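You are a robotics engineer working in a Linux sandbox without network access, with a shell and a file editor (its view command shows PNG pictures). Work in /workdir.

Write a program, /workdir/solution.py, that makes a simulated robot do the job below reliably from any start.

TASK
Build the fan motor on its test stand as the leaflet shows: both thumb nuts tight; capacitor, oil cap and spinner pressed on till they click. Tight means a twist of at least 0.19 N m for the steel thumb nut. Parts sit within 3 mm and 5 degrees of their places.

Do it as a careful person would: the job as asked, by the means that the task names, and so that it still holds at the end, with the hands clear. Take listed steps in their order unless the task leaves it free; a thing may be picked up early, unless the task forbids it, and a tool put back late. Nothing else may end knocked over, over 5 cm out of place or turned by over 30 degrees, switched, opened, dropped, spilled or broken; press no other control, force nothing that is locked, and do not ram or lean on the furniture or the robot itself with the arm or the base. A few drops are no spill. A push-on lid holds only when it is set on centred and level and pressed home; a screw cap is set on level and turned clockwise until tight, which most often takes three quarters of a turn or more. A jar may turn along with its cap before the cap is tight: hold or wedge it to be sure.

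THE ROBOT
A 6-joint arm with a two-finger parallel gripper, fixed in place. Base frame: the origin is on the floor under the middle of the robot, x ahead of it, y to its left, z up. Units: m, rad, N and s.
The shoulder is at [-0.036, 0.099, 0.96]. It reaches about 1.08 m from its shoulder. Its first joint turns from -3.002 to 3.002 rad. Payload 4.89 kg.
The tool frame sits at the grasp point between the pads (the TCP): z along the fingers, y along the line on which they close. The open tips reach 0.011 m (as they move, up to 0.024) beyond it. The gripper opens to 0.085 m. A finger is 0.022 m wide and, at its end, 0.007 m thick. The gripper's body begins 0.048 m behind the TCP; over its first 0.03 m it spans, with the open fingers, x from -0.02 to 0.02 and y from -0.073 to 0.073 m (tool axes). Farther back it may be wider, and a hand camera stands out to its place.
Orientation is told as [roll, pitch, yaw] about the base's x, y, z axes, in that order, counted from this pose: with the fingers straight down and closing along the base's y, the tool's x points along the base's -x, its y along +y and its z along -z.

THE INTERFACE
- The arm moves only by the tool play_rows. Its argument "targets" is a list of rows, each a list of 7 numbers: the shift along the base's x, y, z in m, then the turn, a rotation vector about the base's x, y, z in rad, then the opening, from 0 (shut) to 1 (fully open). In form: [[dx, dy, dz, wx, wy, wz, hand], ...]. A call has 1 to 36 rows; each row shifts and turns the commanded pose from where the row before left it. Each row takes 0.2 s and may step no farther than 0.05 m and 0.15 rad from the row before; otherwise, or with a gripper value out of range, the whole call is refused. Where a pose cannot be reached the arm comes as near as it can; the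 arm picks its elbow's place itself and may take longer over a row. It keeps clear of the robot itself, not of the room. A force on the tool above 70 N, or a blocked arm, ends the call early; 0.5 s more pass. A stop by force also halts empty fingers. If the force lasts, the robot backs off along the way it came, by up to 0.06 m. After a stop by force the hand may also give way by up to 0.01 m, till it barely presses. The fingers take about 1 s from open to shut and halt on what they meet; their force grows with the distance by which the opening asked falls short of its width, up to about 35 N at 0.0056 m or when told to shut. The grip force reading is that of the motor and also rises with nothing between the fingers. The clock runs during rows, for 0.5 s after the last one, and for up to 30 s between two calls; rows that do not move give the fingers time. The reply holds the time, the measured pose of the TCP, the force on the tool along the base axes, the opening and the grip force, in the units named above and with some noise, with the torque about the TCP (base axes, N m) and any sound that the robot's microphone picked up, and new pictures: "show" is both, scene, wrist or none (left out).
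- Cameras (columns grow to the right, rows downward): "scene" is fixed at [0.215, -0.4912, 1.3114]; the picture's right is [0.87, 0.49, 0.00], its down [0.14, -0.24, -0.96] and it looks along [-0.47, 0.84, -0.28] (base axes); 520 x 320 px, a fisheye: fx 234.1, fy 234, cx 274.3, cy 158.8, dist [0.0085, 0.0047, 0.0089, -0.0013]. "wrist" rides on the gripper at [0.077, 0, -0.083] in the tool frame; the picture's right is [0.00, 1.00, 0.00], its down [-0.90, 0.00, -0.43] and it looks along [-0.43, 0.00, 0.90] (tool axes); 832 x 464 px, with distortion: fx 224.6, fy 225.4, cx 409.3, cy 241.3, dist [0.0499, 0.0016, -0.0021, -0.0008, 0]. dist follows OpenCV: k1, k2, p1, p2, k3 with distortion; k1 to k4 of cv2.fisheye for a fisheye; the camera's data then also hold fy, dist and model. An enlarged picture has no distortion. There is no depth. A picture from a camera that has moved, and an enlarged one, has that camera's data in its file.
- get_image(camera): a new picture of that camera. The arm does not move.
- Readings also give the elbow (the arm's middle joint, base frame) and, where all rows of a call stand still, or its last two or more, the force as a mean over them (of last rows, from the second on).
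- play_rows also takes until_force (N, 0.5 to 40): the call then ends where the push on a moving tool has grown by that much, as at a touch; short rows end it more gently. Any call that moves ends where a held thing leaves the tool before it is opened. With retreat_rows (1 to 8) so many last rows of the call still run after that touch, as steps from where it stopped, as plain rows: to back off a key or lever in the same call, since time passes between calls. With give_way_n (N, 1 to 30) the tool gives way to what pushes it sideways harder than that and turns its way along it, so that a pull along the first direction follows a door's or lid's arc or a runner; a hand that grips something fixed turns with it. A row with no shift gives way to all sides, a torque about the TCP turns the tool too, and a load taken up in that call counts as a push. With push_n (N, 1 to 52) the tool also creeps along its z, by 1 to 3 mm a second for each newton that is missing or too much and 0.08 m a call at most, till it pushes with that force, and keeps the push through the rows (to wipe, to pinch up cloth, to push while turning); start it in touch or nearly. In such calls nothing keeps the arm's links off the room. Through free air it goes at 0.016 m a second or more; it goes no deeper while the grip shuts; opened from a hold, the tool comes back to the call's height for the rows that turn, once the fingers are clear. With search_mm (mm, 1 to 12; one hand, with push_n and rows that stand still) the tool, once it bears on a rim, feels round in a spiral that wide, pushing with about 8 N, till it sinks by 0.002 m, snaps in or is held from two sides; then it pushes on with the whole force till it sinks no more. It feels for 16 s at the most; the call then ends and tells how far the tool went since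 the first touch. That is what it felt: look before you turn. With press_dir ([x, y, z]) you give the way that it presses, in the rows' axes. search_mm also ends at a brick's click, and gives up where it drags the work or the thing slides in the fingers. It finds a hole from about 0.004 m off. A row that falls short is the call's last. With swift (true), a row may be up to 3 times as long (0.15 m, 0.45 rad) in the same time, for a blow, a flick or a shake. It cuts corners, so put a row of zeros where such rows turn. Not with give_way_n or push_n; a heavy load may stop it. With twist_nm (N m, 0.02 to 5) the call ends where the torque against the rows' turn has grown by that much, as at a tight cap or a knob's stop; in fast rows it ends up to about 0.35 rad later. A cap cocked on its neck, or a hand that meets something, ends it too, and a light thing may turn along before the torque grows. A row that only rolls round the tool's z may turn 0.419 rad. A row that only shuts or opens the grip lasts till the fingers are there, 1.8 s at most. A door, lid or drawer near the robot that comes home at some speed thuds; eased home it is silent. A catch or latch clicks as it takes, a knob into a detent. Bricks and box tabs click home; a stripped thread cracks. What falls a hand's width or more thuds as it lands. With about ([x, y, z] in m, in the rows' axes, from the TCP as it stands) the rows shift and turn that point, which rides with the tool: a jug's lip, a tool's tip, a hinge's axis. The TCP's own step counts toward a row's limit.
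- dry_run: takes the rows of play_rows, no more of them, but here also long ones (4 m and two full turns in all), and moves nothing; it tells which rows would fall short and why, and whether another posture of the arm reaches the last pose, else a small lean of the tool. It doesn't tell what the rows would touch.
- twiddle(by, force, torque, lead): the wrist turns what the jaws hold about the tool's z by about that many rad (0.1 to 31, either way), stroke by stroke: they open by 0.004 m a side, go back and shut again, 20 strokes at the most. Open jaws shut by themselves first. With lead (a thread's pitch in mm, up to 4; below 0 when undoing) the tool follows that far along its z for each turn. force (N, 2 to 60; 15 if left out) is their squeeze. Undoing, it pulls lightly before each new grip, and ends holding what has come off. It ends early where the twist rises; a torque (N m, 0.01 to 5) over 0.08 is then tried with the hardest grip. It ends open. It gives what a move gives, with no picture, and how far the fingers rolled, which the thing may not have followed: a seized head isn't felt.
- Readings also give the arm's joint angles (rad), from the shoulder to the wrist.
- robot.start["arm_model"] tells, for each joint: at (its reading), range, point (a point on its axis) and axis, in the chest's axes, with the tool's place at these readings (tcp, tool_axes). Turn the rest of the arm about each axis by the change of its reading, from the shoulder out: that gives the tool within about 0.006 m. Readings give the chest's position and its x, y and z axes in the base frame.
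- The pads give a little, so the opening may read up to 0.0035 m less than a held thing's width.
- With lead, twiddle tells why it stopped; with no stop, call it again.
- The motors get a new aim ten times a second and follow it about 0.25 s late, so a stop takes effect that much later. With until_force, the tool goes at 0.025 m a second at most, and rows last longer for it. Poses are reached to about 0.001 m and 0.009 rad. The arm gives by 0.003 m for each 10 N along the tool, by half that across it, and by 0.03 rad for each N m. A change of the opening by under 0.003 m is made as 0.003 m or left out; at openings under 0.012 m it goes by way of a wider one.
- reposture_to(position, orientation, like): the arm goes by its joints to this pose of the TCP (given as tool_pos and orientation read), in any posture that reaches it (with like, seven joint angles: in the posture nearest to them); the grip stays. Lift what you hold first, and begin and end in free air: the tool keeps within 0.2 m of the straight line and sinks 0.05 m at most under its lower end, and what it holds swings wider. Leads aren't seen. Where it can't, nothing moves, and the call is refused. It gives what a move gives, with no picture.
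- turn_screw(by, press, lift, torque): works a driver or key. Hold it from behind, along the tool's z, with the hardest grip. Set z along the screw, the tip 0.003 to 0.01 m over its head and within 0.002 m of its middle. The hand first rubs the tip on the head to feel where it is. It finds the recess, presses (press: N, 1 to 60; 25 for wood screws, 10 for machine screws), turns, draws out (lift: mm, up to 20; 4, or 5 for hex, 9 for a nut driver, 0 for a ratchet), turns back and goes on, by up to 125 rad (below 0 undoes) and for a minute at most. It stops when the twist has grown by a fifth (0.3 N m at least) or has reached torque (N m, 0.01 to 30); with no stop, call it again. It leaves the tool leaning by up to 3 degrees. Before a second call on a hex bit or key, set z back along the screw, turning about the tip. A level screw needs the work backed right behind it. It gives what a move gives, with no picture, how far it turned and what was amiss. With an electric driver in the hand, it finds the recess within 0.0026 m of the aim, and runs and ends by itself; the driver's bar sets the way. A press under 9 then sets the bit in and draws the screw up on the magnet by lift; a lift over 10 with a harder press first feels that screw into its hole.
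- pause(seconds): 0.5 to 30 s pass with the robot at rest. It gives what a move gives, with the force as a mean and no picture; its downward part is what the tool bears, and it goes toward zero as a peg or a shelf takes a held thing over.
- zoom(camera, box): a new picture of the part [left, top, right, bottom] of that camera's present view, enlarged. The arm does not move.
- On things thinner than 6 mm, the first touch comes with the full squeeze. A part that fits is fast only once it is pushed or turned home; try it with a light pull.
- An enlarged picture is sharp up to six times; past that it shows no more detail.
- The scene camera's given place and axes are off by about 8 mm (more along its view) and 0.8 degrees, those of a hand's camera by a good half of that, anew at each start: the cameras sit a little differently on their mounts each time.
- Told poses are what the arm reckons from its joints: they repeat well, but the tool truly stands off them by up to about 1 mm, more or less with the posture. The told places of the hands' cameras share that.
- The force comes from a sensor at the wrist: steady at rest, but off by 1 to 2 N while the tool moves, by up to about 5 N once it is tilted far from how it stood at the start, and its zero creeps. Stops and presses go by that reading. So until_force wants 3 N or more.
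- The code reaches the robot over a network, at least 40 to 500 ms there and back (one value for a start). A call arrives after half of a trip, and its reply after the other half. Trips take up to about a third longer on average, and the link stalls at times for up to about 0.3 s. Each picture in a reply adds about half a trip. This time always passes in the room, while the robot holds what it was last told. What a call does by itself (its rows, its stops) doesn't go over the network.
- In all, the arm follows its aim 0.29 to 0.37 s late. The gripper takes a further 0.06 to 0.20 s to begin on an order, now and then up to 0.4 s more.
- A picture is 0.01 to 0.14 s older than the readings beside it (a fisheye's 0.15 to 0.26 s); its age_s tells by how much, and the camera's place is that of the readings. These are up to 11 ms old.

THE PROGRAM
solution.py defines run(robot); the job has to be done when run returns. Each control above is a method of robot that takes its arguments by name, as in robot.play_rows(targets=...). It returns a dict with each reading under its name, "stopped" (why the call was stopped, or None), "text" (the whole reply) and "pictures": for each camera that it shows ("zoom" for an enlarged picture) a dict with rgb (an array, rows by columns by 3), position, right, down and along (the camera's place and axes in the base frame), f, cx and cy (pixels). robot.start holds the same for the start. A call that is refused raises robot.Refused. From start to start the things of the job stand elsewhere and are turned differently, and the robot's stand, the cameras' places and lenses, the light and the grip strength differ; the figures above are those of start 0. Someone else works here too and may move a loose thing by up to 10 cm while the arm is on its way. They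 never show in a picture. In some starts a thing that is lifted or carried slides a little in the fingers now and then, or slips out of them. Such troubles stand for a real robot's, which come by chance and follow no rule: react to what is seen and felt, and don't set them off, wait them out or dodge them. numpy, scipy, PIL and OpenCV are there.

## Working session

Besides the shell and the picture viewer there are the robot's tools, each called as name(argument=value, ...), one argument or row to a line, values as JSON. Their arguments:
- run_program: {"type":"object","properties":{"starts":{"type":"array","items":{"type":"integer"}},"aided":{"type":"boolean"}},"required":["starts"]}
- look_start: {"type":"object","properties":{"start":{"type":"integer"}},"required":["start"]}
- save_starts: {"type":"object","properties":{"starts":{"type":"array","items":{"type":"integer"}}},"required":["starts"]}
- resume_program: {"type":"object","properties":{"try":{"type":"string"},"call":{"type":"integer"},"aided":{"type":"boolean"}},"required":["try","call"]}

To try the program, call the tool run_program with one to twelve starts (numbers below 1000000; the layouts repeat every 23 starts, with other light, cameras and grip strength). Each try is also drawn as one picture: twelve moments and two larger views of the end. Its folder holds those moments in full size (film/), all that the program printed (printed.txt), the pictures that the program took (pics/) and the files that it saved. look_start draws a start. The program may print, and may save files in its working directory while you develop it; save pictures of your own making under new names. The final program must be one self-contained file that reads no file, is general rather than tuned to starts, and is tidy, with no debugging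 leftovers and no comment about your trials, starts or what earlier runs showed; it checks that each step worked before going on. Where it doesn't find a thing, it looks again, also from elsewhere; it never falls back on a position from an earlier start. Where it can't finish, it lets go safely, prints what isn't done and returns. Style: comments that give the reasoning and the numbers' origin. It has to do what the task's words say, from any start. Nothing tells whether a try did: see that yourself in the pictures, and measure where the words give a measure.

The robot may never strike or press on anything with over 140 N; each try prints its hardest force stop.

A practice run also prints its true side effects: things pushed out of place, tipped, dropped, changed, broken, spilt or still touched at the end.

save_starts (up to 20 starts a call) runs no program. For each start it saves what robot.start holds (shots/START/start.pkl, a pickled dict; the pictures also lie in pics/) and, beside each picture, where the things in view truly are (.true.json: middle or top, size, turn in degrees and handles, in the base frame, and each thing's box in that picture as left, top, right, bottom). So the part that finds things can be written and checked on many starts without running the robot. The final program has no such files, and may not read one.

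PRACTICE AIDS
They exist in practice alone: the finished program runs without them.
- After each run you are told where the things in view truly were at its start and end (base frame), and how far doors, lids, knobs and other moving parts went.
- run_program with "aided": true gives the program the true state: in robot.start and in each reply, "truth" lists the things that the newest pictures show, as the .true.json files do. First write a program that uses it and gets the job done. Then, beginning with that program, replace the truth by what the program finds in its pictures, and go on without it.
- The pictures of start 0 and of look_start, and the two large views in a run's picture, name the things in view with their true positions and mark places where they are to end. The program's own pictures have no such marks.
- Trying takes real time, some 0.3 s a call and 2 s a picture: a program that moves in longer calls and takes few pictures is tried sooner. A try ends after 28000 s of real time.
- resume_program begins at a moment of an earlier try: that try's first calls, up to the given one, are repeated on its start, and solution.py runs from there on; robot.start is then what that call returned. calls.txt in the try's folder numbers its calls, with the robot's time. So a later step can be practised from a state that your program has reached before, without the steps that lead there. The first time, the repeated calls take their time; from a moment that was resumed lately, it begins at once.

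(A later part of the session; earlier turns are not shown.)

View /tmp/m.png

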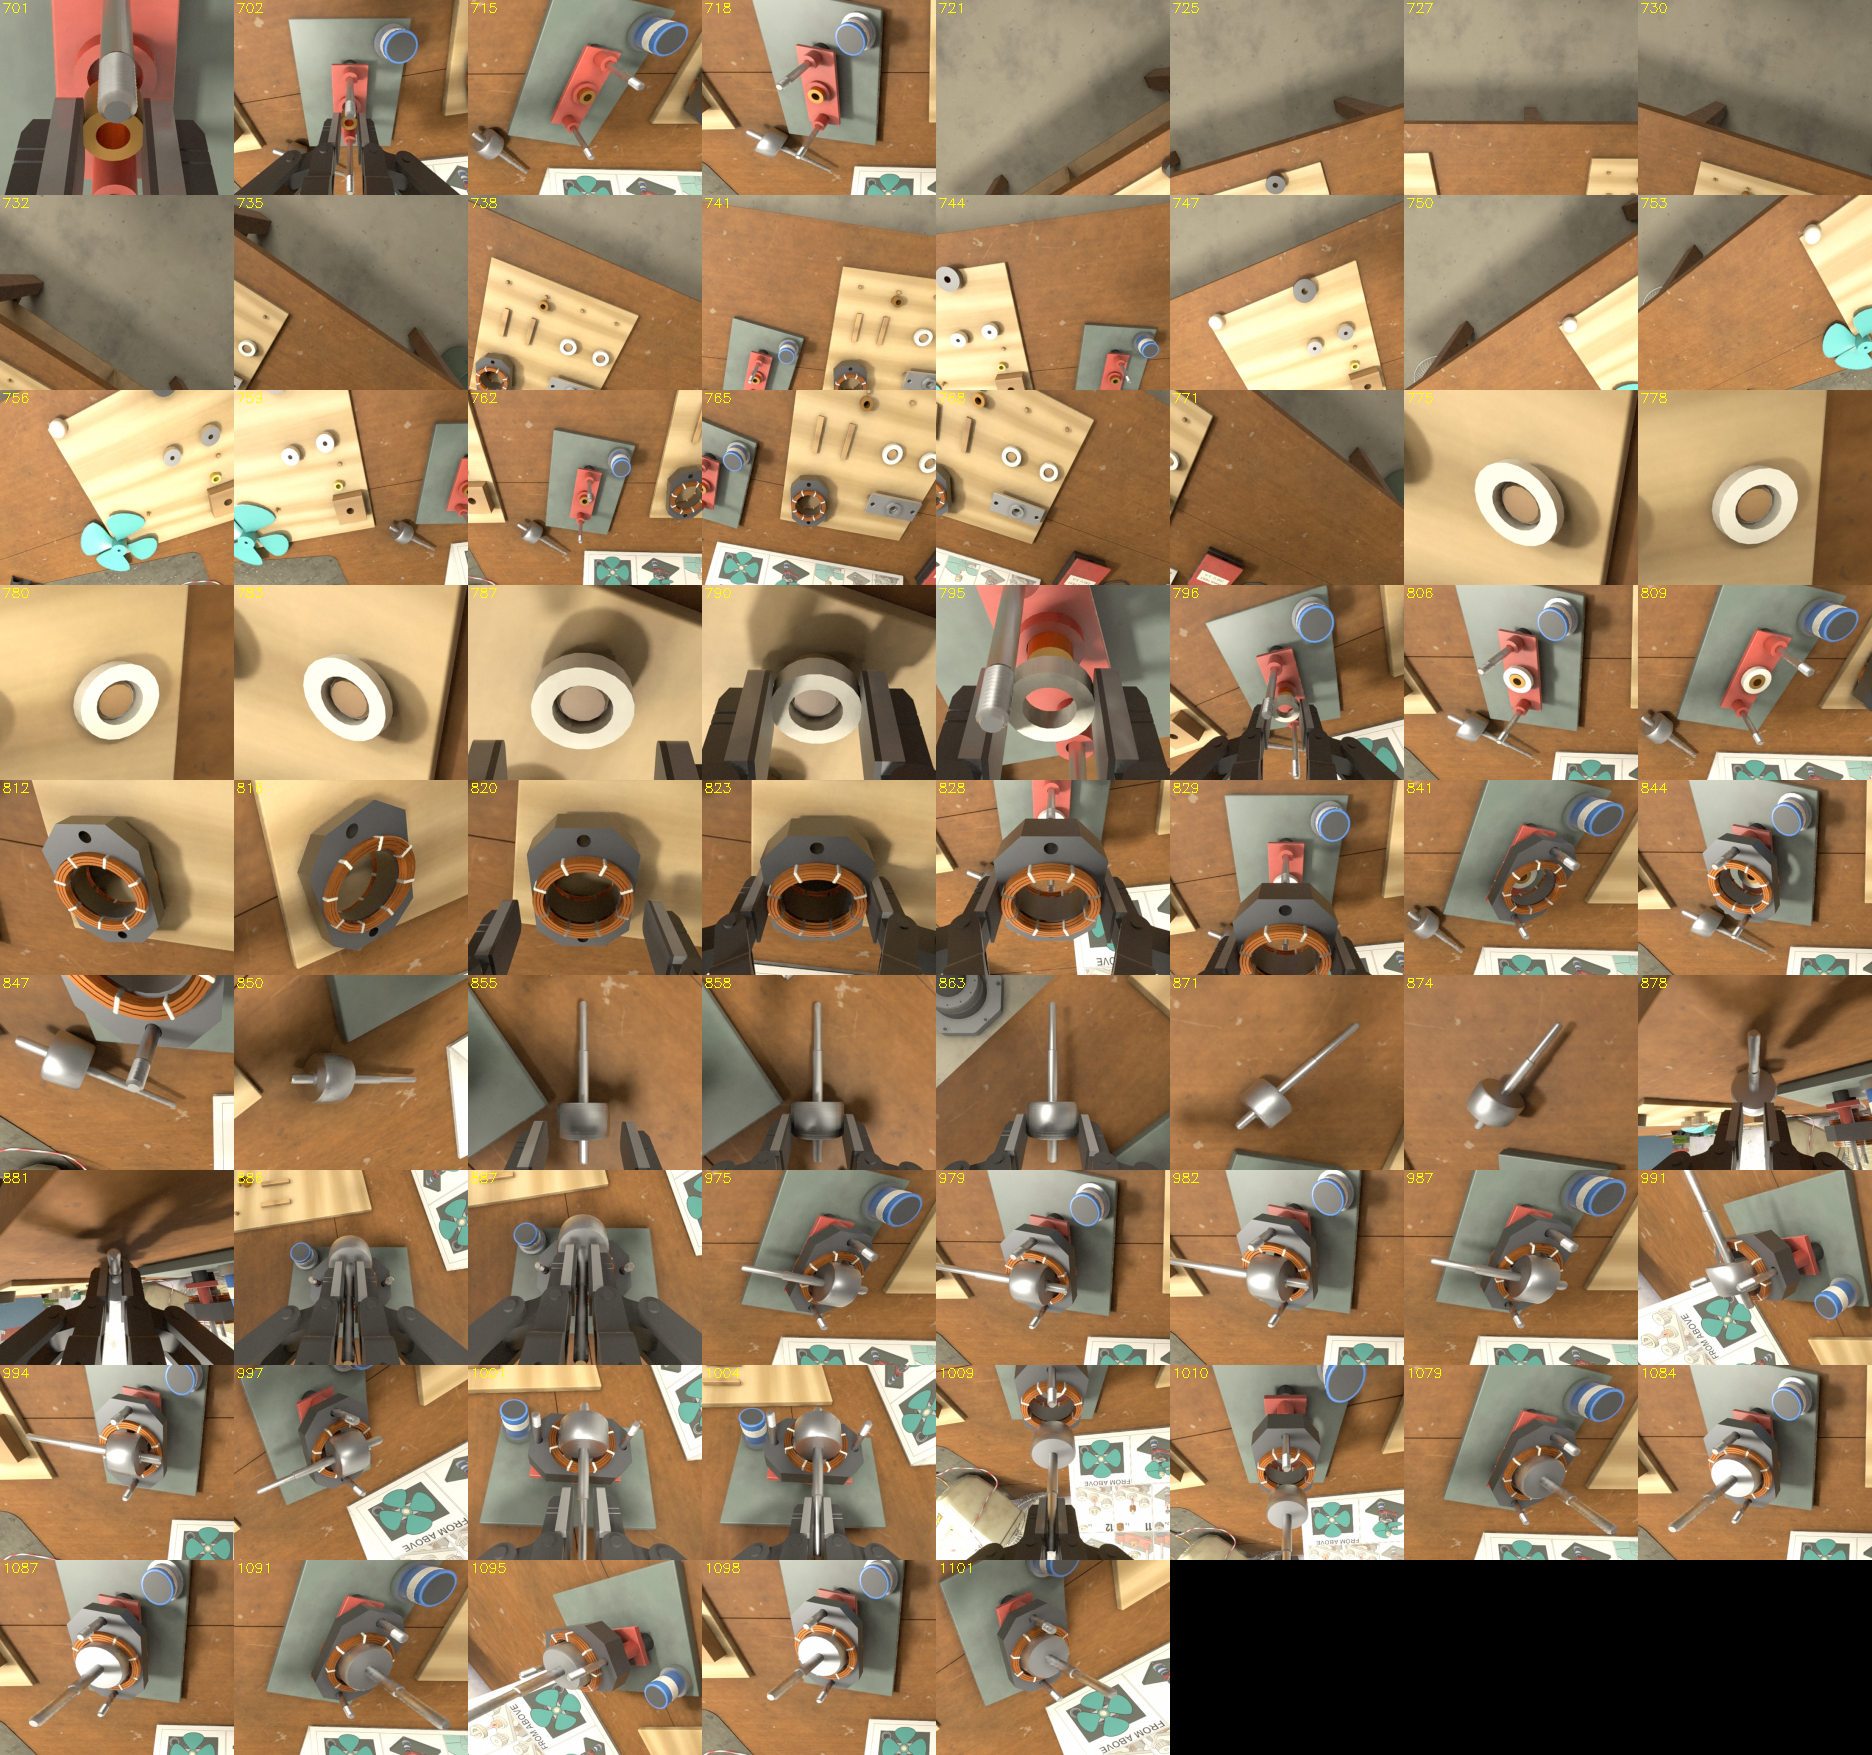

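```bash
cd /workdir && export OMP_NUM_THREADS=1 OPENBLAS_NUM_THREADS=1 && cat src/40_shape.py && ls dev/survey_*
```

```text
# -------------------------------------------------------------------- shapes

def circle(r, z, x=0.0, count=48):
    return np.array([x, 0, z]) + r * heading(np.arange(count + 1) * 2 * np.pi / count)


def octagon(length, width, chamfer=0.0):
    a, b = length / 2, width / 2
    half = [(a, chamfer - b), (a, b - chamfer), (a - chamfer, b), (chamfer - a, b)]
    half = np.array(half if chamfer else half[:2])
    return np.vstack([half, -half])


def beads(line, spacing, least=1):
    """Evenly spaced points along a polyline, and the stretch of line that each stands for."""
    run = np.r_[0, np.cumsum(np.linalg.norm(np.diff(line, axis=0), axis=1))]
    marks = np.linspace(0, run[-1], 2 * max(int(np.ceil(run[-1] / spacing)), least) + 1)
    points = np.stack([np.interp(marks, run, line[:, k]) for k in range(3)], -1)
    return points[1::2], np.diff(points[::2], axis=0)


class Shape:
    """A thing as upright tubes (x, y, radius, low, high), convex blocks (outline, low, high),
    a dome (radius, low, high) and further lines that show on it; given in mm, kept in m."""

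    def __init__(self, tubes=(), blocks=(), dome=None, lines=(), sheets=()):
        self.tubes = np.reshape(tubes, (-1, 5)) * MM
        self.blocks = [(outline * MM, low * MM, high * MM) for outline, low, high in blocks]
        self.dome = None if dome is None else np.array(dome) * MM
        self.sheets = [sheet * MM for sheet in sheets]
        lines = [line * MM for line in lines] + self.sheets
        for x, y, r, low, high in self.tubes:
            lines += [circle(r, z) + [x, y, 0] for z in ((low,) if dome else (low, high))]
        for outline, low, high in self.blocks:
            for a, b in zip(outline, np.roll(outline, -1, 0)):
                corners = np.array([[*a, low], [*b, low], [*b, high], [*a, high]])
                lines += [corners[:2], corners[1:3], corners[2:]]
        self.skin, self.sparse = self.cover(2 * MM), self.cover(4 * MM)
        low, high = self.skin.min(0), self.skin.max(0)
        self.height, self.middle = high[2], (low + high) / 2
        self.radius = np.linalg.norm(self.skin - self.middle, axis=1).max()
        self.spacing = np.clip(self.radius / 9, 1.2 * MM, 4 * MM)
        marks = [beads(line, self.spacing, min(len(line) // 3, 16)) for line in lines]
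        self.points, self.along = map(np.vstack, zip(*marks))
        self.axes = [beads(np.array([[x, y, low], [x, y, high]]), self.spacing)
                     for x, y, _, low, high in self.tubes]

    def cover(self, spacing):
        """Points all over the surface."""
        def hull(rim, low, high):
            rings = [rim * [1, 1, 0] + z * UP for z in
                     np.linspace(low, high, int((high - low) / spacing) + 2)]
            return [beads(ring, spacing)[0] for ring in rings] + lid(rings[0]) + lid(rings[-1])

        def lid(rim):
            middle = rim[:-1].mean(0)
            count = int(np.linalg.norm(rim - middle, axis=1).max() / spacing) + 1
            return [beads(middle + (rim - middle) * k / count, spacing)[0]
                    for k in range(1, count + 1)]

        points = [ring for sheet in self.sheets for ring in lid(sheet)]
        for x, y, r, low, high in self.tubes:
            points += hull(circle(r, 0) + [x, y, 0], low, high)
        for outline, low, high in self.blocks:
            points += hull(np.pad(np.vstack([outline, outline[:1]]), ((0, 0), (0, 1))), low, high)
        if self.dome is not None:
            r, low, high = self.dome
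            points += [beads(circle(r * np.cos(a), low + (high - low) * np.sin(a)), spacing)[0]
                       for a in np.linspace(0.2, 1.5, 7)]
        return np.vstack(points)

    def edges(self, eye):
        """Points and stretches of the edges seen from an eye; hidden ones have no length."""
        eye = eye[..., None, :]
        lead = eye.shape[:-2]
        points, along = [self.points], [self.along]
        for (x, y, r, _, _), (up, stretch) in zip(self.tubes, self.axes):
            dx, dy = eye[..., 0] - x, eye[..., 1] - y
            graze = np.arccos(np.minimum(r / np.hypot(dx, dy), 1))
            points += [up + r * heading(np.arctan2(dy, dx) + side * graze) for side in (-1, 1)]
            along += [stretch] * 2
        if self.dome is not None:
            r, low, high = self.dome
            size = np.array([r, r, high - low])
            sight = (eye - low * UP) / size
            far = np.linalg.norm(sight, axis=-1, keepdims=True)
            axes = np.swapaxes(frame(sight[..., 0, :], np.array([0.6, 0.8, 0.01])), -1, -2)
            rim, stretch = (v @ axes * np.sqrt(1 - far ** -2) for v in beads(circle(1, 0), 0.13))
            rim = rim + sight / far ** 2
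            points.append(rim * size + low * UP)
            along.append(stretch * size * (rim[..., 2:] > 0))
        points, along = (np.concatenate([np.broadcast_to(p, lead + p.shape[-2:]) for p in part], -2)
                         for part in (points, along))
        return points, along * ~self.hides(points, eye)[..., None]

    def contains(self, points, grow):
        """Whether each point lies within the tubes and blocks, grown by so much."""
        z, inside = points[..., 2], np.zeros(points.shape[:-1], bool)
        for x, y, r, low, high in self.tubes:
            inside |= (np.hypot(points[..., 0] - x, points[..., 1] - y) < r + grow) & (
                z > low - grow) & (z < high + grow)
        for outline, low, high in self.blocks:
            normals = unit(np.roll(outline, -1, 0) - outline)[:, ::-1] * [1, -1]
            inside |= (points[..., :2] @ normals.T < dot(outline, normals) + grow).all(-1) & (
                z > low - grow) & (z < high + grow)
        return inside

    def hides(self, points, eye, skin=0.15 * MM):
        """Whether the line from each point to the eye runs through the shape."""
        x, y, z = np.moveaxis(points, -1, 0)
        dx, dy, dz = np.moveaxis(eye - points, -1, 0) + 1e-9
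        hidden = np.zeros(dx.shape, bool)

        def crosses(low, high, enter, leave):
            a, b = (low + skin - z) / dz, (high - skin - z) / dz
            return (np.maximum(np.maximum(np.minimum(a, b), enter), 0)
                    < np.minimum(np.minimum(np.maximum(a, b), leave), 1))

        for cx, cy, r, low, high in self.tubes:
            a, b = dx * dx + dy * dy, (x - cx) * dx + (y - cy) * dy
            half = np.sqrt(np.maximum(b * b - a * ((x - cx) ** 2 + (y - cy) ** 2 - (r - skin) ** 2), 0))
            hidden |= crosses(low, high, (-b - half) / a, (-b + half) / a)
        for outline, low, high in self.blocks:
            enter, leave = 0.0, 1.0
            for corner, (ey, ex) in zip(outline, unit(np.roll(outline, -1, 0) - outline) * [-1, 1]):
                rate = dx * ex + dy * ey
                t = ((corner[0] - x) * ex + (corner[1] - y) * ey - skin) / rate
                enter = np.maximum(enter, np.where(rate < 0, t, 0))
                leave = np.minimum(leave, np.where(rate > 0, t, 1))
            hidden |= crosses(low, high, enter, leave)
        return hidden


def hidden(view, points, screens):
    """Which points the fingers or some (shape, pose) pairs hide in a view."""
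    return np.any([np.zeros(len(points), bool)] + [
        shape.hides(apply(inv(T), points), at(inv(T), view.eye)) for shape, T in (*screens, *view.screens)], 0)


def visible_edges(view, shape, T, screens=()):
    """The edges that a view shows, in the shape's own frame."""
    points, along = shape.edges(at(inv(T), view.eye))
    shown = along.any(1) & view.shows(view.project(apply(T, points)), -10)
    if shown.any():
        shown[shown] = ~hidden(view, apply(T, points[shown]), screens)
    return points[shown], along[shown]


def outline_in(view, T, points, along):
    """Edges in a view: their points, pixels, normals and lengths in pixels."""
    pixels = view.project(apply(T, points))
    run = (view.project(apply(T, points + 0.01 * along)) - pixels) * 100
    length = np.linalg.norm(run, axis=-1) * view.shows(pixels)
    return apply(T, points), pixels, unit(run[..., ::-1] * [-1, 1]), length


def nearest_edge(view, pixels, normals, reach):
    """Along each normal: how many pixels off the likeliest edge lies, and how clear it is (0..1)."""
    offsets = np.arange(-reach - 2, reach + 3.0)
    line = pixels[:, None] + offsets[:, None] * normals[:, None]
    left, middle, right = (sample(view.tone, line + k * normals[:, None, ::-1] * [-1, 1])
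                           for k in (-2, 0, 2))
    tone = (left + middle + right) / 3
    across = np.linalg.norm(tone[:, 3:-1] - tone[:, 1:-3], axis=2)
    along = np.linalg.norm((right - left)[:, 2:-2], axis=2) / 2
    # Grain makes steps of up to 0.025; an edge more than some 25 degrees askew is another one.
    clear = np.clip((across - 0.025) / 0.1, 0, 1) * np.clip(2.5 - 4 * along / (across + 1e-6), 0, 1)
    # The edge's place is read on the plain scale; the logarithm would draw it to the dark side.
    slope = np.linalg.norm(np.exp(tone[:, 2:]) - np.exp(tone[:, :-2]), axis=2)
    clear *= (slope[:, 1:-1] >= slope[:, :-2]) & (slope[:, 1:-1] > slope[:, 2:])
    best = (clear * np.exp(-(offsets[2:-2] / reach) ** 2)).argmax(1)
    rows = np.arange(len(best))
    fine = peak_offset(*(slope[rows, best + k] for k in range(3)))
    return best - reach + np.clip(fine, -0.5, 0.5), clear[rows, best]


def fit_edges(shape, T, views, reach=3 * MM, stiffness=None, screens=(), rounds=7):
    """Draws a pose onto the edges in the views; returns it with the edges' support.

    stiffness holds the pose to its start: one over the expected error, for three shifts and
    three turns in the base frame. screens are (shape, pose) pairs that may hide it.
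    The support is the share of its edges that the views bear out.
    """
    hold = np.diag([1 / 0.03] * 3 + [1 / 0.5] * 3) if stiffness is None else stiffness
    hold = hold.T @ hold
    moved = np.zeros(6)
    for k, band in enumerate(np.r_[np.geomspace(reach, 0.5 * MM, rounds - 1), 0.5 * MM]):
        if k % 4 == 0:
            edges = [visible_edges(view, shape, T, screens) for view in views]
        centre = at(T, shape.middle)
        terms, found, total = [], 0.0, 0.0
        for view, shown in zip(views, edges):
            if len(shown[0]) < 8:
                continue
            outline = outline_in(view, T, *shown)
            points, pixels, normals, length = (v[outline[3] > 0.3] for v in outline)
            if len(points) < 8:
                continue
            scale = view.scale(centre)
            width = max(band * scale, 2.0)
            off, clear = nearest_edge(view, pixels, normals, int(np.ceil(width)))
            flat = (pixels - view.centre) / view.f
            pull = np.c_[normals, -dot(normals, flat)] @ view.pose[:3, :3].T * view.scale(points)[:, None]
            terms.append((np.c_[pull, np.cross(points - centre, pull)], off, clear * length, width, scale))
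            found += np.sum(length / scale * clear * np.exp(-(off / (0.6 * width)) ** 2))
            total += np.sum(length / scale)
        step = np.zeros(6)
        for _ in range(4):
            H, g = hold.copy(), -hold @ moved
            for J, off, weight, width, scale in terms:
                # Each edge point counts as good to 0.5 mm for each millimetre of its length.
                w = weight / (1 + ((off - J @ step) / (0.35 * width)) ** 2) / scale ** 3 / (0.5 * MM) ** 2 / MM
                H += (J.T * w) @ J
                g += (J.T * w) @ off
            step = np.linalg.solve(H, g)
        moved += step
        T = pose(turn(step[3:]), centre + step[:3]) @ shift(*-centre) @ T
    # A few stray edges must not vouch for a thing that is all but hidden.
    return T, found / max(total, 0.035 * len(views))


def play_of(shape, T, pivot, shifts, turns):
    """The stiffness for fit_edges of a pose that may be off by these shifts, and by these
    rotation vectors about a pivot, and hardly in any other way."""
    lever = at(T, shape.middle) - pivot
    moves = np.array([[*s, 0, 0, 0] for s in shifts] + [[*np.cross(t, lever), *t] for t in turns])
    return np.linalg.inv(np.linalg.cholesky(moves.T @ moves + np.diag([0.1 * MM] * 3 + [0.002] * 3) ** 2))


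def edge_responses(view, centre, cell, half):
    """Around a point, at one pixel to the cell: how clearly an edge runs each of eight ways."""
    k = 1 / (cell * view.scale(centre))
    corner = view.project(centre) - half / k
    tone = cv2.GaussianBlur(view.tone, (0, 0), 0.4 / k) if k < 0.7 else view.tone
    tone = cv2.warpAffine(tone, k * np.c_[np.eye(2), -corner], (2 * half + 1,) * 2,
                          borderMode=cv2.BORDER_REPLICATE)
    gx, gy = (cv2.Sobel(tone, cv2.CV_32F, *d) / 4 for d in ((1, 0), (0, 1)))
    xx, xy, yy = dot(gx, gx), dot(gx, gy), dot(gy, gy)
    clear = np.clip((np.sqrt(xx + yy) - 0.04) / 0.14, 0, 1)
    maps = []
    for c, s, _ in heading(np.arange(8) * np.pi / 8):
        share = (c * c * xx + 2 * c * s * xy + s * s * yy) / (xx + yy + 1e-9)
        found = np.float32(clear * share ** 6)
        maps.append(0.4 * found + 0.6 * cv2.dilate(found, np.ones((3, 3))))
    return np.uint8(255 * np.array(maps)), corner, k


def scan(shape, turns, core, centre, span, views, keep=4, floor=-np.inf):
    """Tries a shape in all these turns, with its core anywhere within span of a centre and
    nothing of it well below a floor."""
    cell = np.clip(shape.radius / 18, 0.8 * MM, 3 * MM)
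    steps = int(np.ceil(span / cell))
    offsets = cell * np.mgrid[(slice(-steps, steps + 1),) * 3].reshape(3, -1).T
    offsets = offsets[np.linalg.norm(offsets, axis=1) <= 1.05 * steps * cell]
    poses = pose(turns, centre - turns @ core)
    reach, place, best = steps + 2, [], []
    half = int(1.3 * (shape.radius + np.linalg.norm(core - shape.middle)) / cell) + reach
    responses = [edge_responses(view, centre, cell, half) for view in views]
    for lot in np.array_split(poses, len(poses) // 100 + 1):
        scores = np.zeros((len(lot), len(offsets)), np.float32)
        for view, (maps, corner, k) in zip(views, responses):
            patches = np.lib.stride_tricks.sliding_window_view(maps, (2 * reach + 1,) * 2, (1, 2))
            moves = (view.project(centre + offsets) - view.project(centre)) * k
            du, dv = np.clip(np.rint(moves).astype(int) + reach, 0, 2 * reach).T
            _, pixels, normals, length = outline_in(view, lot, *shape.edges(at(inv(lot), view.eye)))
            # Each outline is thinned to 64 points, evenly by length.
            run = np.cumsum(length, axis=1)
            picks = (run[:, None] < run[:, -1:, None] * (np.arange(64)[:, None] + 0.5) / 64).sum(2)
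            pixels, normals = (np.take_along_axis(v, picks[..., None], 1) for v in (pixels, normals))
            way = np.rint(np.arctan2(normals[..., 1], normals[..., 0]) * 8 / np.pi).astype(int) % 8
            u, v = np.clip(np.rint((pixels - corner) * k).astype(int) - reach, 0, 2 * (half - reach)).T
            share = patches[way, v.T, u.T].sum(1, dtype=np.uint16)[:, dv, du] / (64 * 255)
            scores += (share - 0.25) * np.sqrt(run[:, -1:] * k)
        lowest = (lot[:, 2, :3] @ shape.sparse.T).min(1) + lot[:, 2, 3]
        scores[lowest[:, None] + offsets[:, 2] < floor - 2 * MM - shape.radius / 12] = -np.inf
        place.append(scores.argmax(1))
        best.append(scores.max(1))
    place, best = np.concatenate(place), np.concatenate(best)
    poses[:, :3, 3] += offsets[place]
    probes = apply(poses, shape.middle + shape.radius * np.array([[0, 0, 0], [1, 0, 0], [0, 0, 1]]))
    chosen = []
    while len(chosen) < keep and np.isfinite(best).any():
        chosen.append(best.argmax())
        best[np.linalg.norm(probes - probes[chosen[-1]], axis=2).max(1) < min(0.4 * shape.radius, 0.01)] = -np.inf
    return poses[chosen]


dev/survey_045_start1046.pkl
```

```bash
cd /workdir && cat src/20_arm.py src/30_camera.py; sed -n '880,1085p' runs/045_start1046/calls.txt | awk '{printf "%s:%s:%s ", $1,$2,substr($4,1,4)}'
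```

```text
# ------------------------------------------------------------------- the arm

FULL_OPENING = 0.0852
STIFFNESS = 3800    # N/m: how hard the arm resists being pushed aside
# The hand camera's nominal pose on the tool, from the robot's description.
CAMERA = pose(frame([-0.43, 0, 0.9016], [0, 1, 0]), [0.077, 0, -0.083])


def tip_reach(opening):
    """How far the finger tips stand beyond the TCP: they swing on 57 mm links."""
    return np.interp(opening, [0.02, 0.038, 0.05, 0.06, 0.073, FULL_OPENING],
                     [0.0244, 0.0231, 0.0213, 0.0192, 0.0156, 0.0111])


class Kinematics:
    """Closed-form inverse kinematics for the elbow-up, wrist-down posture."""

    def __init__(self, start):
        model = start["arm_model"]
        point = np.array(model["point"]) + start["chest position"]
        axis = np.array(model["axis"])
        tcp = np.array(model["tcp"]) + start["chest position"]
        self.base = point[0]
        self.upper, self.fore = (np.linalg.norm(np.cross(point[k + 1] - point[k], axis[1]))
                                 for k in (2, 3))
        self.offset = (tcp - self.base) @ axis[1]
        self.wrist = abs((tcp - point[4]) @ axis[5])
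        self.hand = (tcp - point[5]) @ axis[6]
        self.limits = np.array(model["range"])[[0, 1, 3, 4, 5, 6]]

    def solve(self, T):
        """Joint angles, the reach to spare (m), and the hand's, wrist's and elbow's joints."""
        z = T[..., :3, 2]
        centre = T[..., :3, 3] - self.hand * z
        rel = centre - self.base
        q1 = np.arctan2(rel[..., 1], rel[..., 0]) - np.arcsin(
            np.minimum(self.offset / np.hypot(rel[..., 0], rel[..., 1]), 1))
        out, side = heading(q1), heading(q1 + np.pi / 2)
        back = unit(np.cross(side, z))
        wrist = centre + self.wrist * back
        r, h = dot(wrist - self.base, out), wrist[..., 2] - self.base[2]
        a, b = self.upper, self.fore
        q3 = np.arccos(np.clip((r * r + h * h - a * a - b * b) / (2 * a * b), -1, 1))
        q2 = np.arctan2(r, h) - np.arctan2(b * np.sin(q3), a + b * np.cos(q3))
        q4 = q2 + q3 + np.arctan2(-back[..., 2], -dot(back, out))
        q6 = np.arctan2(dot(T[..., :3, 0], np.cross(z, back)), dot(T[..., :3, 0], back))
        elbow = self.base + a * (np.sin(q2)[..., None] * out + np.cos(q2)[..., None] * UP)
        joints = np.stack([q1, q2, q3, q4, angle(side, z), q6], -1)
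        return joints, a + b - np.hypot(r, h), (centre, wrist, wrist - self.offset * side, elbow)

    def reaches(self, T, spare=0.004):
        joints, left, _ = self.solve(T)
        inside = (joints > self.limits[:, 0] + 0.06) & (joints < self.limits[:, 1] - 0.12)
        return inside.all(-1) & (left > spare) & (np.sin(joints[..., 4]) > 0.4)

    def with_roll(self, p, z, roll):
        """The tool pose at p that points along z with the last joint at this angle."""
        T = pose(frame(z, np.array([1.0, 0.0, 0.0])), p)
        return T @ spin(roll - self.solve(T)[0][..., 5])

    def drawn_in(self, T, spare=0.006):
        """The same pose, moved toward the shoulder as far as it is out of reach."""
        T = T.copy()
        for _ in range(4):
            lack = np.maximum(spare - self.solve(T)[1], 0)
            T[..., :3, 3] -= 1.1 * lack[..., None] * unit((T[..., :3, 3] - self.base) * [1, 1, 0])
        return T

    def between(self, A, B, step=0.04, swivel=0.12):
        """Poses from A to B; the last joint runs evenly, so it never crosses its stop."""
        roll_a, roll_b = self.solve(A)[0][5], self.solve(B)[0][5]
        sweep = np.hypot(angle(A[:3, 2], B[:3, 2]), roll_b - roll_a)
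        span = np.linalg.norm(B[:3, 3] - A[:3, 3])
        count = int(np.ceil(max(span / step, (sweep + 1.6 * span) / swivel, 1e-6)))
        k = np.arange(1, count + 1)[:, None] / count
        path = self.with_roll(A[:3, 3] * (1 - k) + B[:3, 3] * k, A[:3, 2] * (1 - k) + B[:3, 2] * k,
                              roll_a + k[:, 0] * (roll_b - roll_a))
        path[:-1] = self.drawn_in(path[:-1], min(0.006, self.solve(A)[1], self.solve(B)[1]))
        return path

    def azimuth(self, point):
        rel = np.asarray(point)[..., :2] - self.base[:2]
        return np.arctan2(rel[..., 1], rel[..., 0])


class Arm:
    """Moves the tool. Every move starts from the measured pose, so errors never add up."""

    def __init__(self, robot):
        self.robot = robot
        self.kin = Kinematics(robot.start)
        self.reading = robot.start
        self.opening = FULL_OPENING
        self.clicks = 0

    @property
    def tool(self):
        turned = Rotation.from_euler("xyz", self.reading["orientation"]).as_matrix()
        return pose(turned @ np.diag([-1.0, 1.0, -1.0]), self.reading["tool_pos"])

    @property
    def width(self):
        return self.reading["width"]

    @property
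    def force(self):
        return np.array(self.reading["force"])

    def load(self, point):
        """The force on the tool, and the torque on it about a point."""
        return np.array([self.force, self.reading["wrist_torque"] + np.cross(self.tool[:3, 3] - point, self.force)])

    def row(self, step=(0, 0, 0), swivel=(0, 0, 0)):
        return [*map(float, step), *map(float, swivel), float(min(self.opening / FULL_OPENING, 1))]

    def rows(self, path, start=None):
        rows, last = [], self.tool if start is None else start
        for T in path:
            step, swivel = T[:3, 3] - last[:3, 3], rotvec(T[:3, :3] @ last[:3, :3].T)
            count = 1 + int(max(np.linalg.norm(step) / 0.049, np.linalg.norm(swivel) / 0.148))
            rows += [self.row(step / count, swivel / count)] * count
            last = T
        return rows

    def play(self, rows, **options):
        """Plays rows; tells whether they ran to their end."""
        for k in range(0, len(rows), 36):
            self.reading = self.robot.play_rows(targets=rows[k:k + 36], **options)
            self.clicks += sum(line.startswith("heard") and ("snap" in line or "click" in line)
                               for line in self.reading["text"].splitlines())
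            if self.reading["stopped"]:
                return False
        return True

    def follow(self, *stations, step=0.04, **options):
        path, last = [], self.tool
        for T in stations:
            path += list(self.kin.between(last, T, step))
            last = T
        return not path or self.play(self.rows(path) + [self.row()], **options)

    def nudge(self, move):
        return self.follow(pose(p=move) @ self.tool, step=0.006)

    def lower(self, depth, force):
        """Goes straight down until it meets a force. A stop comes 0.25 s late, so at this
        pace, 4 mm a second, the force overshoots by only some 3 N."""
        count = int(np.ceil(depth / (0.8 * MM)))
        return self.play([self.row(-depth / count * UP)] * count, until_force=force)

    def grip(self, opening):
        self.opening = opening
        self.play([self.row()] * 2)


# ---------------------------------------------------------------- the camera

def told_pose(picture):
    axes = np.array([picture["right"], picture["down"], picture["along"]]).T
    return pose(turn(rotvec(axes)), picture["position"])


class View:
    """One enlarged picture: a pinhole camera without distortion.

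    told is the camera's pose if it sat on the hand as it should. screens are (shape, pose)
    pairs that stand before this view alone: the fingers.
    """

    def __init__(self, picture, told, mount_error, screens=()):
        self.rgb, self.f, self.screens = picture["rgb"], picture["f"], screens
        self.centre = np.array([picture["cx"], picture["cy"]])
        self.size = np.array(self.rgb.shape[1::-1])
        self.told, self.pose = told, told @ mount_error

    @property
    def eye(self):
        return self.pose[:3, 3]

    @property
    @lru_cache(maxsize=8)    # each takes 5 MB, and few fits use more views than that
    def tone(self):
        """The smoothed picture on a near-logarithmic scale: edges count alike in shade and light."""
        return np.log(cv2.GaussianBlur(self.rgb.astype(np.float32), (0, 0), 0.9) + 40)

    def project(self, points):
        q = (points - self.eye) @ self.pose[:3, :3]
        return q[..., :2] / np.maximum(q[..., 2:], 1e-3) * self.f + self.centre

    def shows(self, pixels, margin=2):
        return ((pixels > margin) & (pixels < self.size - 1 - margin)).all(-1)

    def ray(self, pixels):
        flat = (np.asarray(pixels, float) - self.centre) / self.f
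        return unit(np.concatenate([flat, np.ones_like(flat[..., :1])], -1) @ self.pose[:3, :3].T)

    def on_level(self, pixels, z):
        ray = self.ray(pixels)
        return self.eye + ray * ((z - self.eye[2]) / ray[..., 2])[..., None]

    def scale(self, point):
        """Pixels per metre at a point."""
        return self.f / ((point - self.eye) @ self.pose[:3, 2])

    def from_above(self, image, grid, z, border=0):
        """An image of this view laid out on a grid at height z."""
        lens = np.array([[self.f, 0, self.centre[0]], [0, self.f, self.centre[1]], [0, 0, 1]])
        plane = np.diag([grid.cell, grid.cell, 0.0])
        plane[:, 2] = np.r_[grid.origin, z] - self.eye
        return cv2.warpPerspective(image, lens @ self.pose[:3, :3].T @ plane, grid.shape[::-1],
                                   flags=cv2.INTER_LINEAR | cv2.WARP_INVERSE_MAP,
                                   borderValue=(border,) * 4)

    def footprint(self, z):
        return self.on_level(np.array([[0, 0], [1, 0], [1, 1], [0, 1]]) * self.size, z)[:, :2]


class Grid:
    """Square cells over a level rectangle; rows run along y."""

    def __init__(self, low, high, cell):
        self.origin, self.cell = np.array(low[:2], float), cell
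        self.shape = tuple(int(n) for n in np.ceil((np.array(high[:2]) - self.origin) / cell)[::-1])

    def cells(self, points):
        return (np.asarray(points)[..., :2] - self.origin) / self.cell

    def points(self, cells, z):
        flat = self.origin + np.asarray(cells) * self.cell
        return np.concatenate([flat, np.full_like(flat[..., :1], z)], -1)

    def window(self, points):
        """The part of the grid round some points, and its slices in the whole."""
        low, high = (np.clip(v, 0, self.shape[::-1]).astype(int) for v in (
            self.cells(points).min(0) - 1, self.cells(points).max(0) + 2))
        part = Grid(self.points(low, 0), self.points(high - 0.5, 0), self.cell)
        return part, (slice(low[1], high[1]), slice(low[0], high[0]))

    def read(self, image, points):
        cells = np.clip(np.rint(self.cells(points)).astype(int), 0, np.array(self.shape[::-1]) - 1)
        return image[cells[..., 1], cells[..., 0]]


def sample(image, pixels):
    """Bilinear samples at an (m, n, 2) array of pixels."""
    return cv2.remap(image, pixels.astype(np.float32), None, cv2.INTER_LINEAR,
                     borderMode=cv2.BORDER_REPLICATE)


def peak_offset(before, peak, after):
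    return 0.5 * (before - after) / np.minimum(before - 2 * peak + after, -1e-9)


def match_bench(views, masks, z, radius, most):
    """Pairs of pixels that show the same mark on the bench top, found in views laid flat:
    within a radius of each other, and at most so many for each two views."""
    half, cell = 13, 0.6 * MM
    reach = int(radius / cell)
    flats = []
    for view, mask in zip(views, masks):
        middle = view.on_level(view.size / 2, z)
        grid = Grid(np.round(middle / cell) * cell - 450 * cell, middle + 450 * cell, cell)
        grey = view.from_above(view.tone.mean(2), grid, z)
        # Marks on parts and boards are bolder than the wood's, but they lie at other heights.
        bare = cv2.blur(np.float32(view.from_above(mask, grid, z)), (2 * half + 7,) * 2) > 0.85
        valid = cv2.erode(np.uint8(grey > 3.6), np.ones((2 * half + 15,) * 2), borderValue=0) & bare
        grey = np.clip(cv2.GaussianBlur(grey, (0, 0), 1.3) - cv2.GaussianBlur(grey, (0, 0), 5), -0.04, 0.04)
        corners = cv2.goodFeaturesToTrack(grey, 260, 0.001, 16, mask=valid, blockSize=9)
        flats.append((grid, np.pad(np.int8(grey / 0.04 * 127), half + reach), valid,
                      np.zeros((0, 2), int) if corners is None else corners[:, 0].astype(int)))
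    pairs = []
    for i, (grid, grey, _, corners) in enumerate(flats):
        for j, (other_grid, other, valid, _) in enumerate(flats[:i]):
            points = grid.points(corners, z)
            shared = other_grid.read(valid, points) > 0
            found = []
            for (x, y), point in list(zip(corners[shared] + reach, points[shared]))[:most]:
                u, v = np.rint(other_grid.cells(point)).astype(int)
                size = 2 * half + 1
                fit = cv2.matchTemplate(np.float32(other[v:v + size + 2 * reach, u:u + size + 2 * reach]),
                                        np.float32(grey[y:y + size, x:x + size]), cv2.TM_CCOEFF_NORMED)
                _, best, _, (a, b) = cv2.minMaxLoc(fit)
                if best > 0.72 and 0 < min(a, b) and max(a, b) < 2 * reach:
                    fine = [peak_offset(*fit[b, a - 1:a + 2]), peak_offset(*fit[b - 1:b + 2, a])]
                    found.append((point, other_grid.points(np.add([u + a, v + b], fine) - reach, z)))
            if len(found) >= 4:
                here, there = np.array(found).transpose(1, 0, 2)
                pairs.append((i, j, views[i].project(here), views[j].project(there)))
    return pairs


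def calibrate(views, masks, z):
    """Finds how the camera really sits on the hand, and the height of the bench, which masks show.

    Marks on the bench top must fall together from all views. Each view may also be off
    a little by itself, since the arm's own reckoning varies with its posture.
    """
    x = np.zeros(7 + 6 * len(views))
    x[6] = z
    slack = np.r_[[8 * MM] * 3, [0.015] * 3, 0.05, ([0.15 * MM] * 3 + [0.0004] * 3) * len(views)]

    def small_move(v):
        return pose(turn(v[3:6]), v[:3])

    def landing(k, pixels):
        view = views[k]
        points, ray = view.on_level(pixels, x[6]), view.ray(pixels)
        slope = ray[:, :2] / ray[:, 2:]
        axes = view.pose[:3, :3].T
        moves = np.concatenate([np.broadcast_to(axes, (len(ray), 3, 3)),
                                np.cross(axes, (points - view.eye)[:, None])], 1)
        J = np.zeros((len(ray), 2, len(x)))
        J[..., :6] = np.swapaxes(moves[..., :2] - moves[..., 2:] * slope[:, None], 1, 2)
        J[..., 6], J[..., 7 + 6 * k:13 + 6 * k] = slope, J[..., :6]
        return points[:, :2], J

    for radius, most, tolerances in ((24, 16, (8, 5, 3, 2, 1.5, 1)), (3, 40, (0.7, 0.4, 0.25, 0.2))):
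        pairs = match_bench(views, masks, x[6], radius * MM, most)
        if len(pairs) < 10:
            raise Mishap("the bench top shows too few marks to calibrate the camera")
        for tolerance in tolerances:
            H, g = np.diag(slack ** -2.0), -(x - z * (np.arange(len(x)) == 6)) / slack ** 2
            for i, j, here, there in pairs:
                (a, Ja), (b, Jb) = landing(i, here), landing(j, there)
                miss = np.linalg.norm(a - b, axis=1) / (tolerance * MM)
                w = np.repeat(1 / (1 + miss ** 2) ** 2, 2) / (1.5 * tolerance * MM) ** 2
                J = (Ja - Jb).reshape(-1, len(x))
                H += (J.T * w) @ J
                g += (J.T * w) @ (b - a).ravel()
            x += np.linalg.solve(H, g)
            for k, view in enumerate(views):
                view.pose = view.told @ small_move(x) @ small_move(x[7 + 6 * k:])
    return small_move(x), x[6]


880:1650.0:play 881:1651.9:play 882:1653.9:play 883:1655.8:play 884:1657.7:play 885:1658.8:play 886:1660.6:play 887:1662.3:play 888:1664.2:play 889:1665.4:play 890:1667.2:play 891:1669.1:play 892:1670.3:play 893:1672.1:play 894:1674.0:play 895:1675.1:play 896:1677.0:play 897:1678.1:play 898:1680.0:play 899:1681.9:play 900:1683.8:play 901:1685.7:play 902:1687.7:play 903:1689.6:play 904:1691.5:play 905:1693.4:play 906:1694.5:play 907:1696.3:play 908:1697.8:play 909:1699.6:play 910:1701.5:play 911:1703.9:play 912:1708.4:play 913:1709.7:play 914:1710.0:zoom 915:1711.5:play 916:1713.9:play 917:1715.2:play 918:1715.5:zoom 919:1717.5:play 920:1718.8:play 921:1719.1:zoom 922:1720.9:play 923:1723.2:play 924:1724.7:play 925:1725.0:zoom 926:1726.7:play 927:1730.3:play 928:1732.2:play 929:1732.5:zoom 930:1736.9:play 931:1740.6:play 932:1740.9:zoom 933:1743.4:play 934:1744.8:play 935:1745.0:zoom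 936:1751.2:play 937:1754.6:play 938:1756.5:play 939:1756.8:zoom 940:1759.6:play 941:1761.4:play 942:1761.7:zoom 943:1764.5:play 944:1766.6:play 945:1772.1:play 946:1773.6:play 947:1773.9:zoom 948:1774.8:zoom 949:1776.5:play 950:1778.1:play 951:1779.9:play 952:1781.8:play 953:1783.7:play 954:1785.6:play 955:1787.6:play 956:1789.5:play 957:1791.4:play 958:1793.3:play 959:1799.1:play 960:1800.8:play 961:1802.7:play 962:1804.6:play 963:1806.6:play 964:1808.5:play 965:1810.4:play 966:1812.3:play 967:1814.3:play 968:1816.2:play 969:1818.1:play 970:1820.0:play 971:1822.0:play 972:1823.9:play 973:1825.8:play 974:1827.7:play 975:1829.7:play 976:1831.6:play 977:1833.5:play 978:1835.4:play 979:1837.4:play 980:1839.3:play 981:1841.0:play 982:1843.0:play 983:1844.9:play 984:1846.6:play 985:1848.5:play 986:1850.7:play 987:1852.3:play 988:1854.2:play 989:1856.1:play 990:1858.0:play 991:1860.0:play 992:1861.9:play 993:1863.8:play 994:1865.7:play 995:1867.7:play 996:1869.6:play 997:1871.5:play 998:1873.4:play 999:1875.4:play 1000:1877.3:play 1001:1879.2:play 1002:1881.1:play 1003:1883.1:play 1004:1885.0:play 1005:1886.9:play 1006:1888.8:play 1007:1890.8:play 1008:1892.7:play 1009:1894.6:play 1010:1896.1:play 1011:1897.8:play 1012:1899.5:play 1013:1901.8:play 1014:1904.2:play 1015:1905.5:play 1016:1905.8:zoom 1017:1907.3:play 1018:1909.6:play 1019:1911.0:play 1020:1911.3:zoom 1021:1913.4:play 1022:1914.7:play 1023:1915.0:zoom 1024:1916.7:play 1025:1919.1:play 1026:1920.6:play 1027:1920.9:zoom 1028:1922.4:play 1029:1925.9:play 1030:1927.9:play 1031:1928.2:zoom 1032:1932.7:play 1033:1936.5:play 1034:1936.8:zoom 1035:1939.3:play 1036:1940.6:play 1037:1940.9:zoom 1038:1943.5:play 1039:1945.2:play 1040:1945.5:zoom 1041:1947.0:play 1042:1949.9:play 1043:1950.2:zoom 1044:1952.1:play 1045:1956.1:play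 1046:1956.4:zoom 1047:1962.3:play 1048:1964.8:play 1049:1965.1:zoom 1050:1987.0:play 1051:1991.6:play 1052:1991.9:zoom 1053:1993.8:play 1054:1996.3:play 1055:1996.6:zoom 1056:1999.9:play 1057:2003.5:play 1058:2003.7:zoom 1059:2005.2:play 1060:2007.7:play 1061:2008.0:zoom 1062:2011.0:play 1063:2014.8:play 1064:2015.1:zoom 1065:2017.4:play 1066:2018.7:play 1067:2019.0:zoom 1068:2021.5:play 1069:2022.8:play 1070:2023.1:zoom 1071:2025.6:play 1072:2027.0:play 1073:2027.2:zoom 1074:2029.8:play 1075:2031.1:play 1076:2031.4:zoom 1077:2032.9:play 1078:2034.7:play 1079:2035.0:zoom 1080:2037.3:play 1081:2037.5:zoom 1082:2039.9:play 1083:2040.2:zoom 1084:2042.5:play 1085:2042.8:zoom 
```

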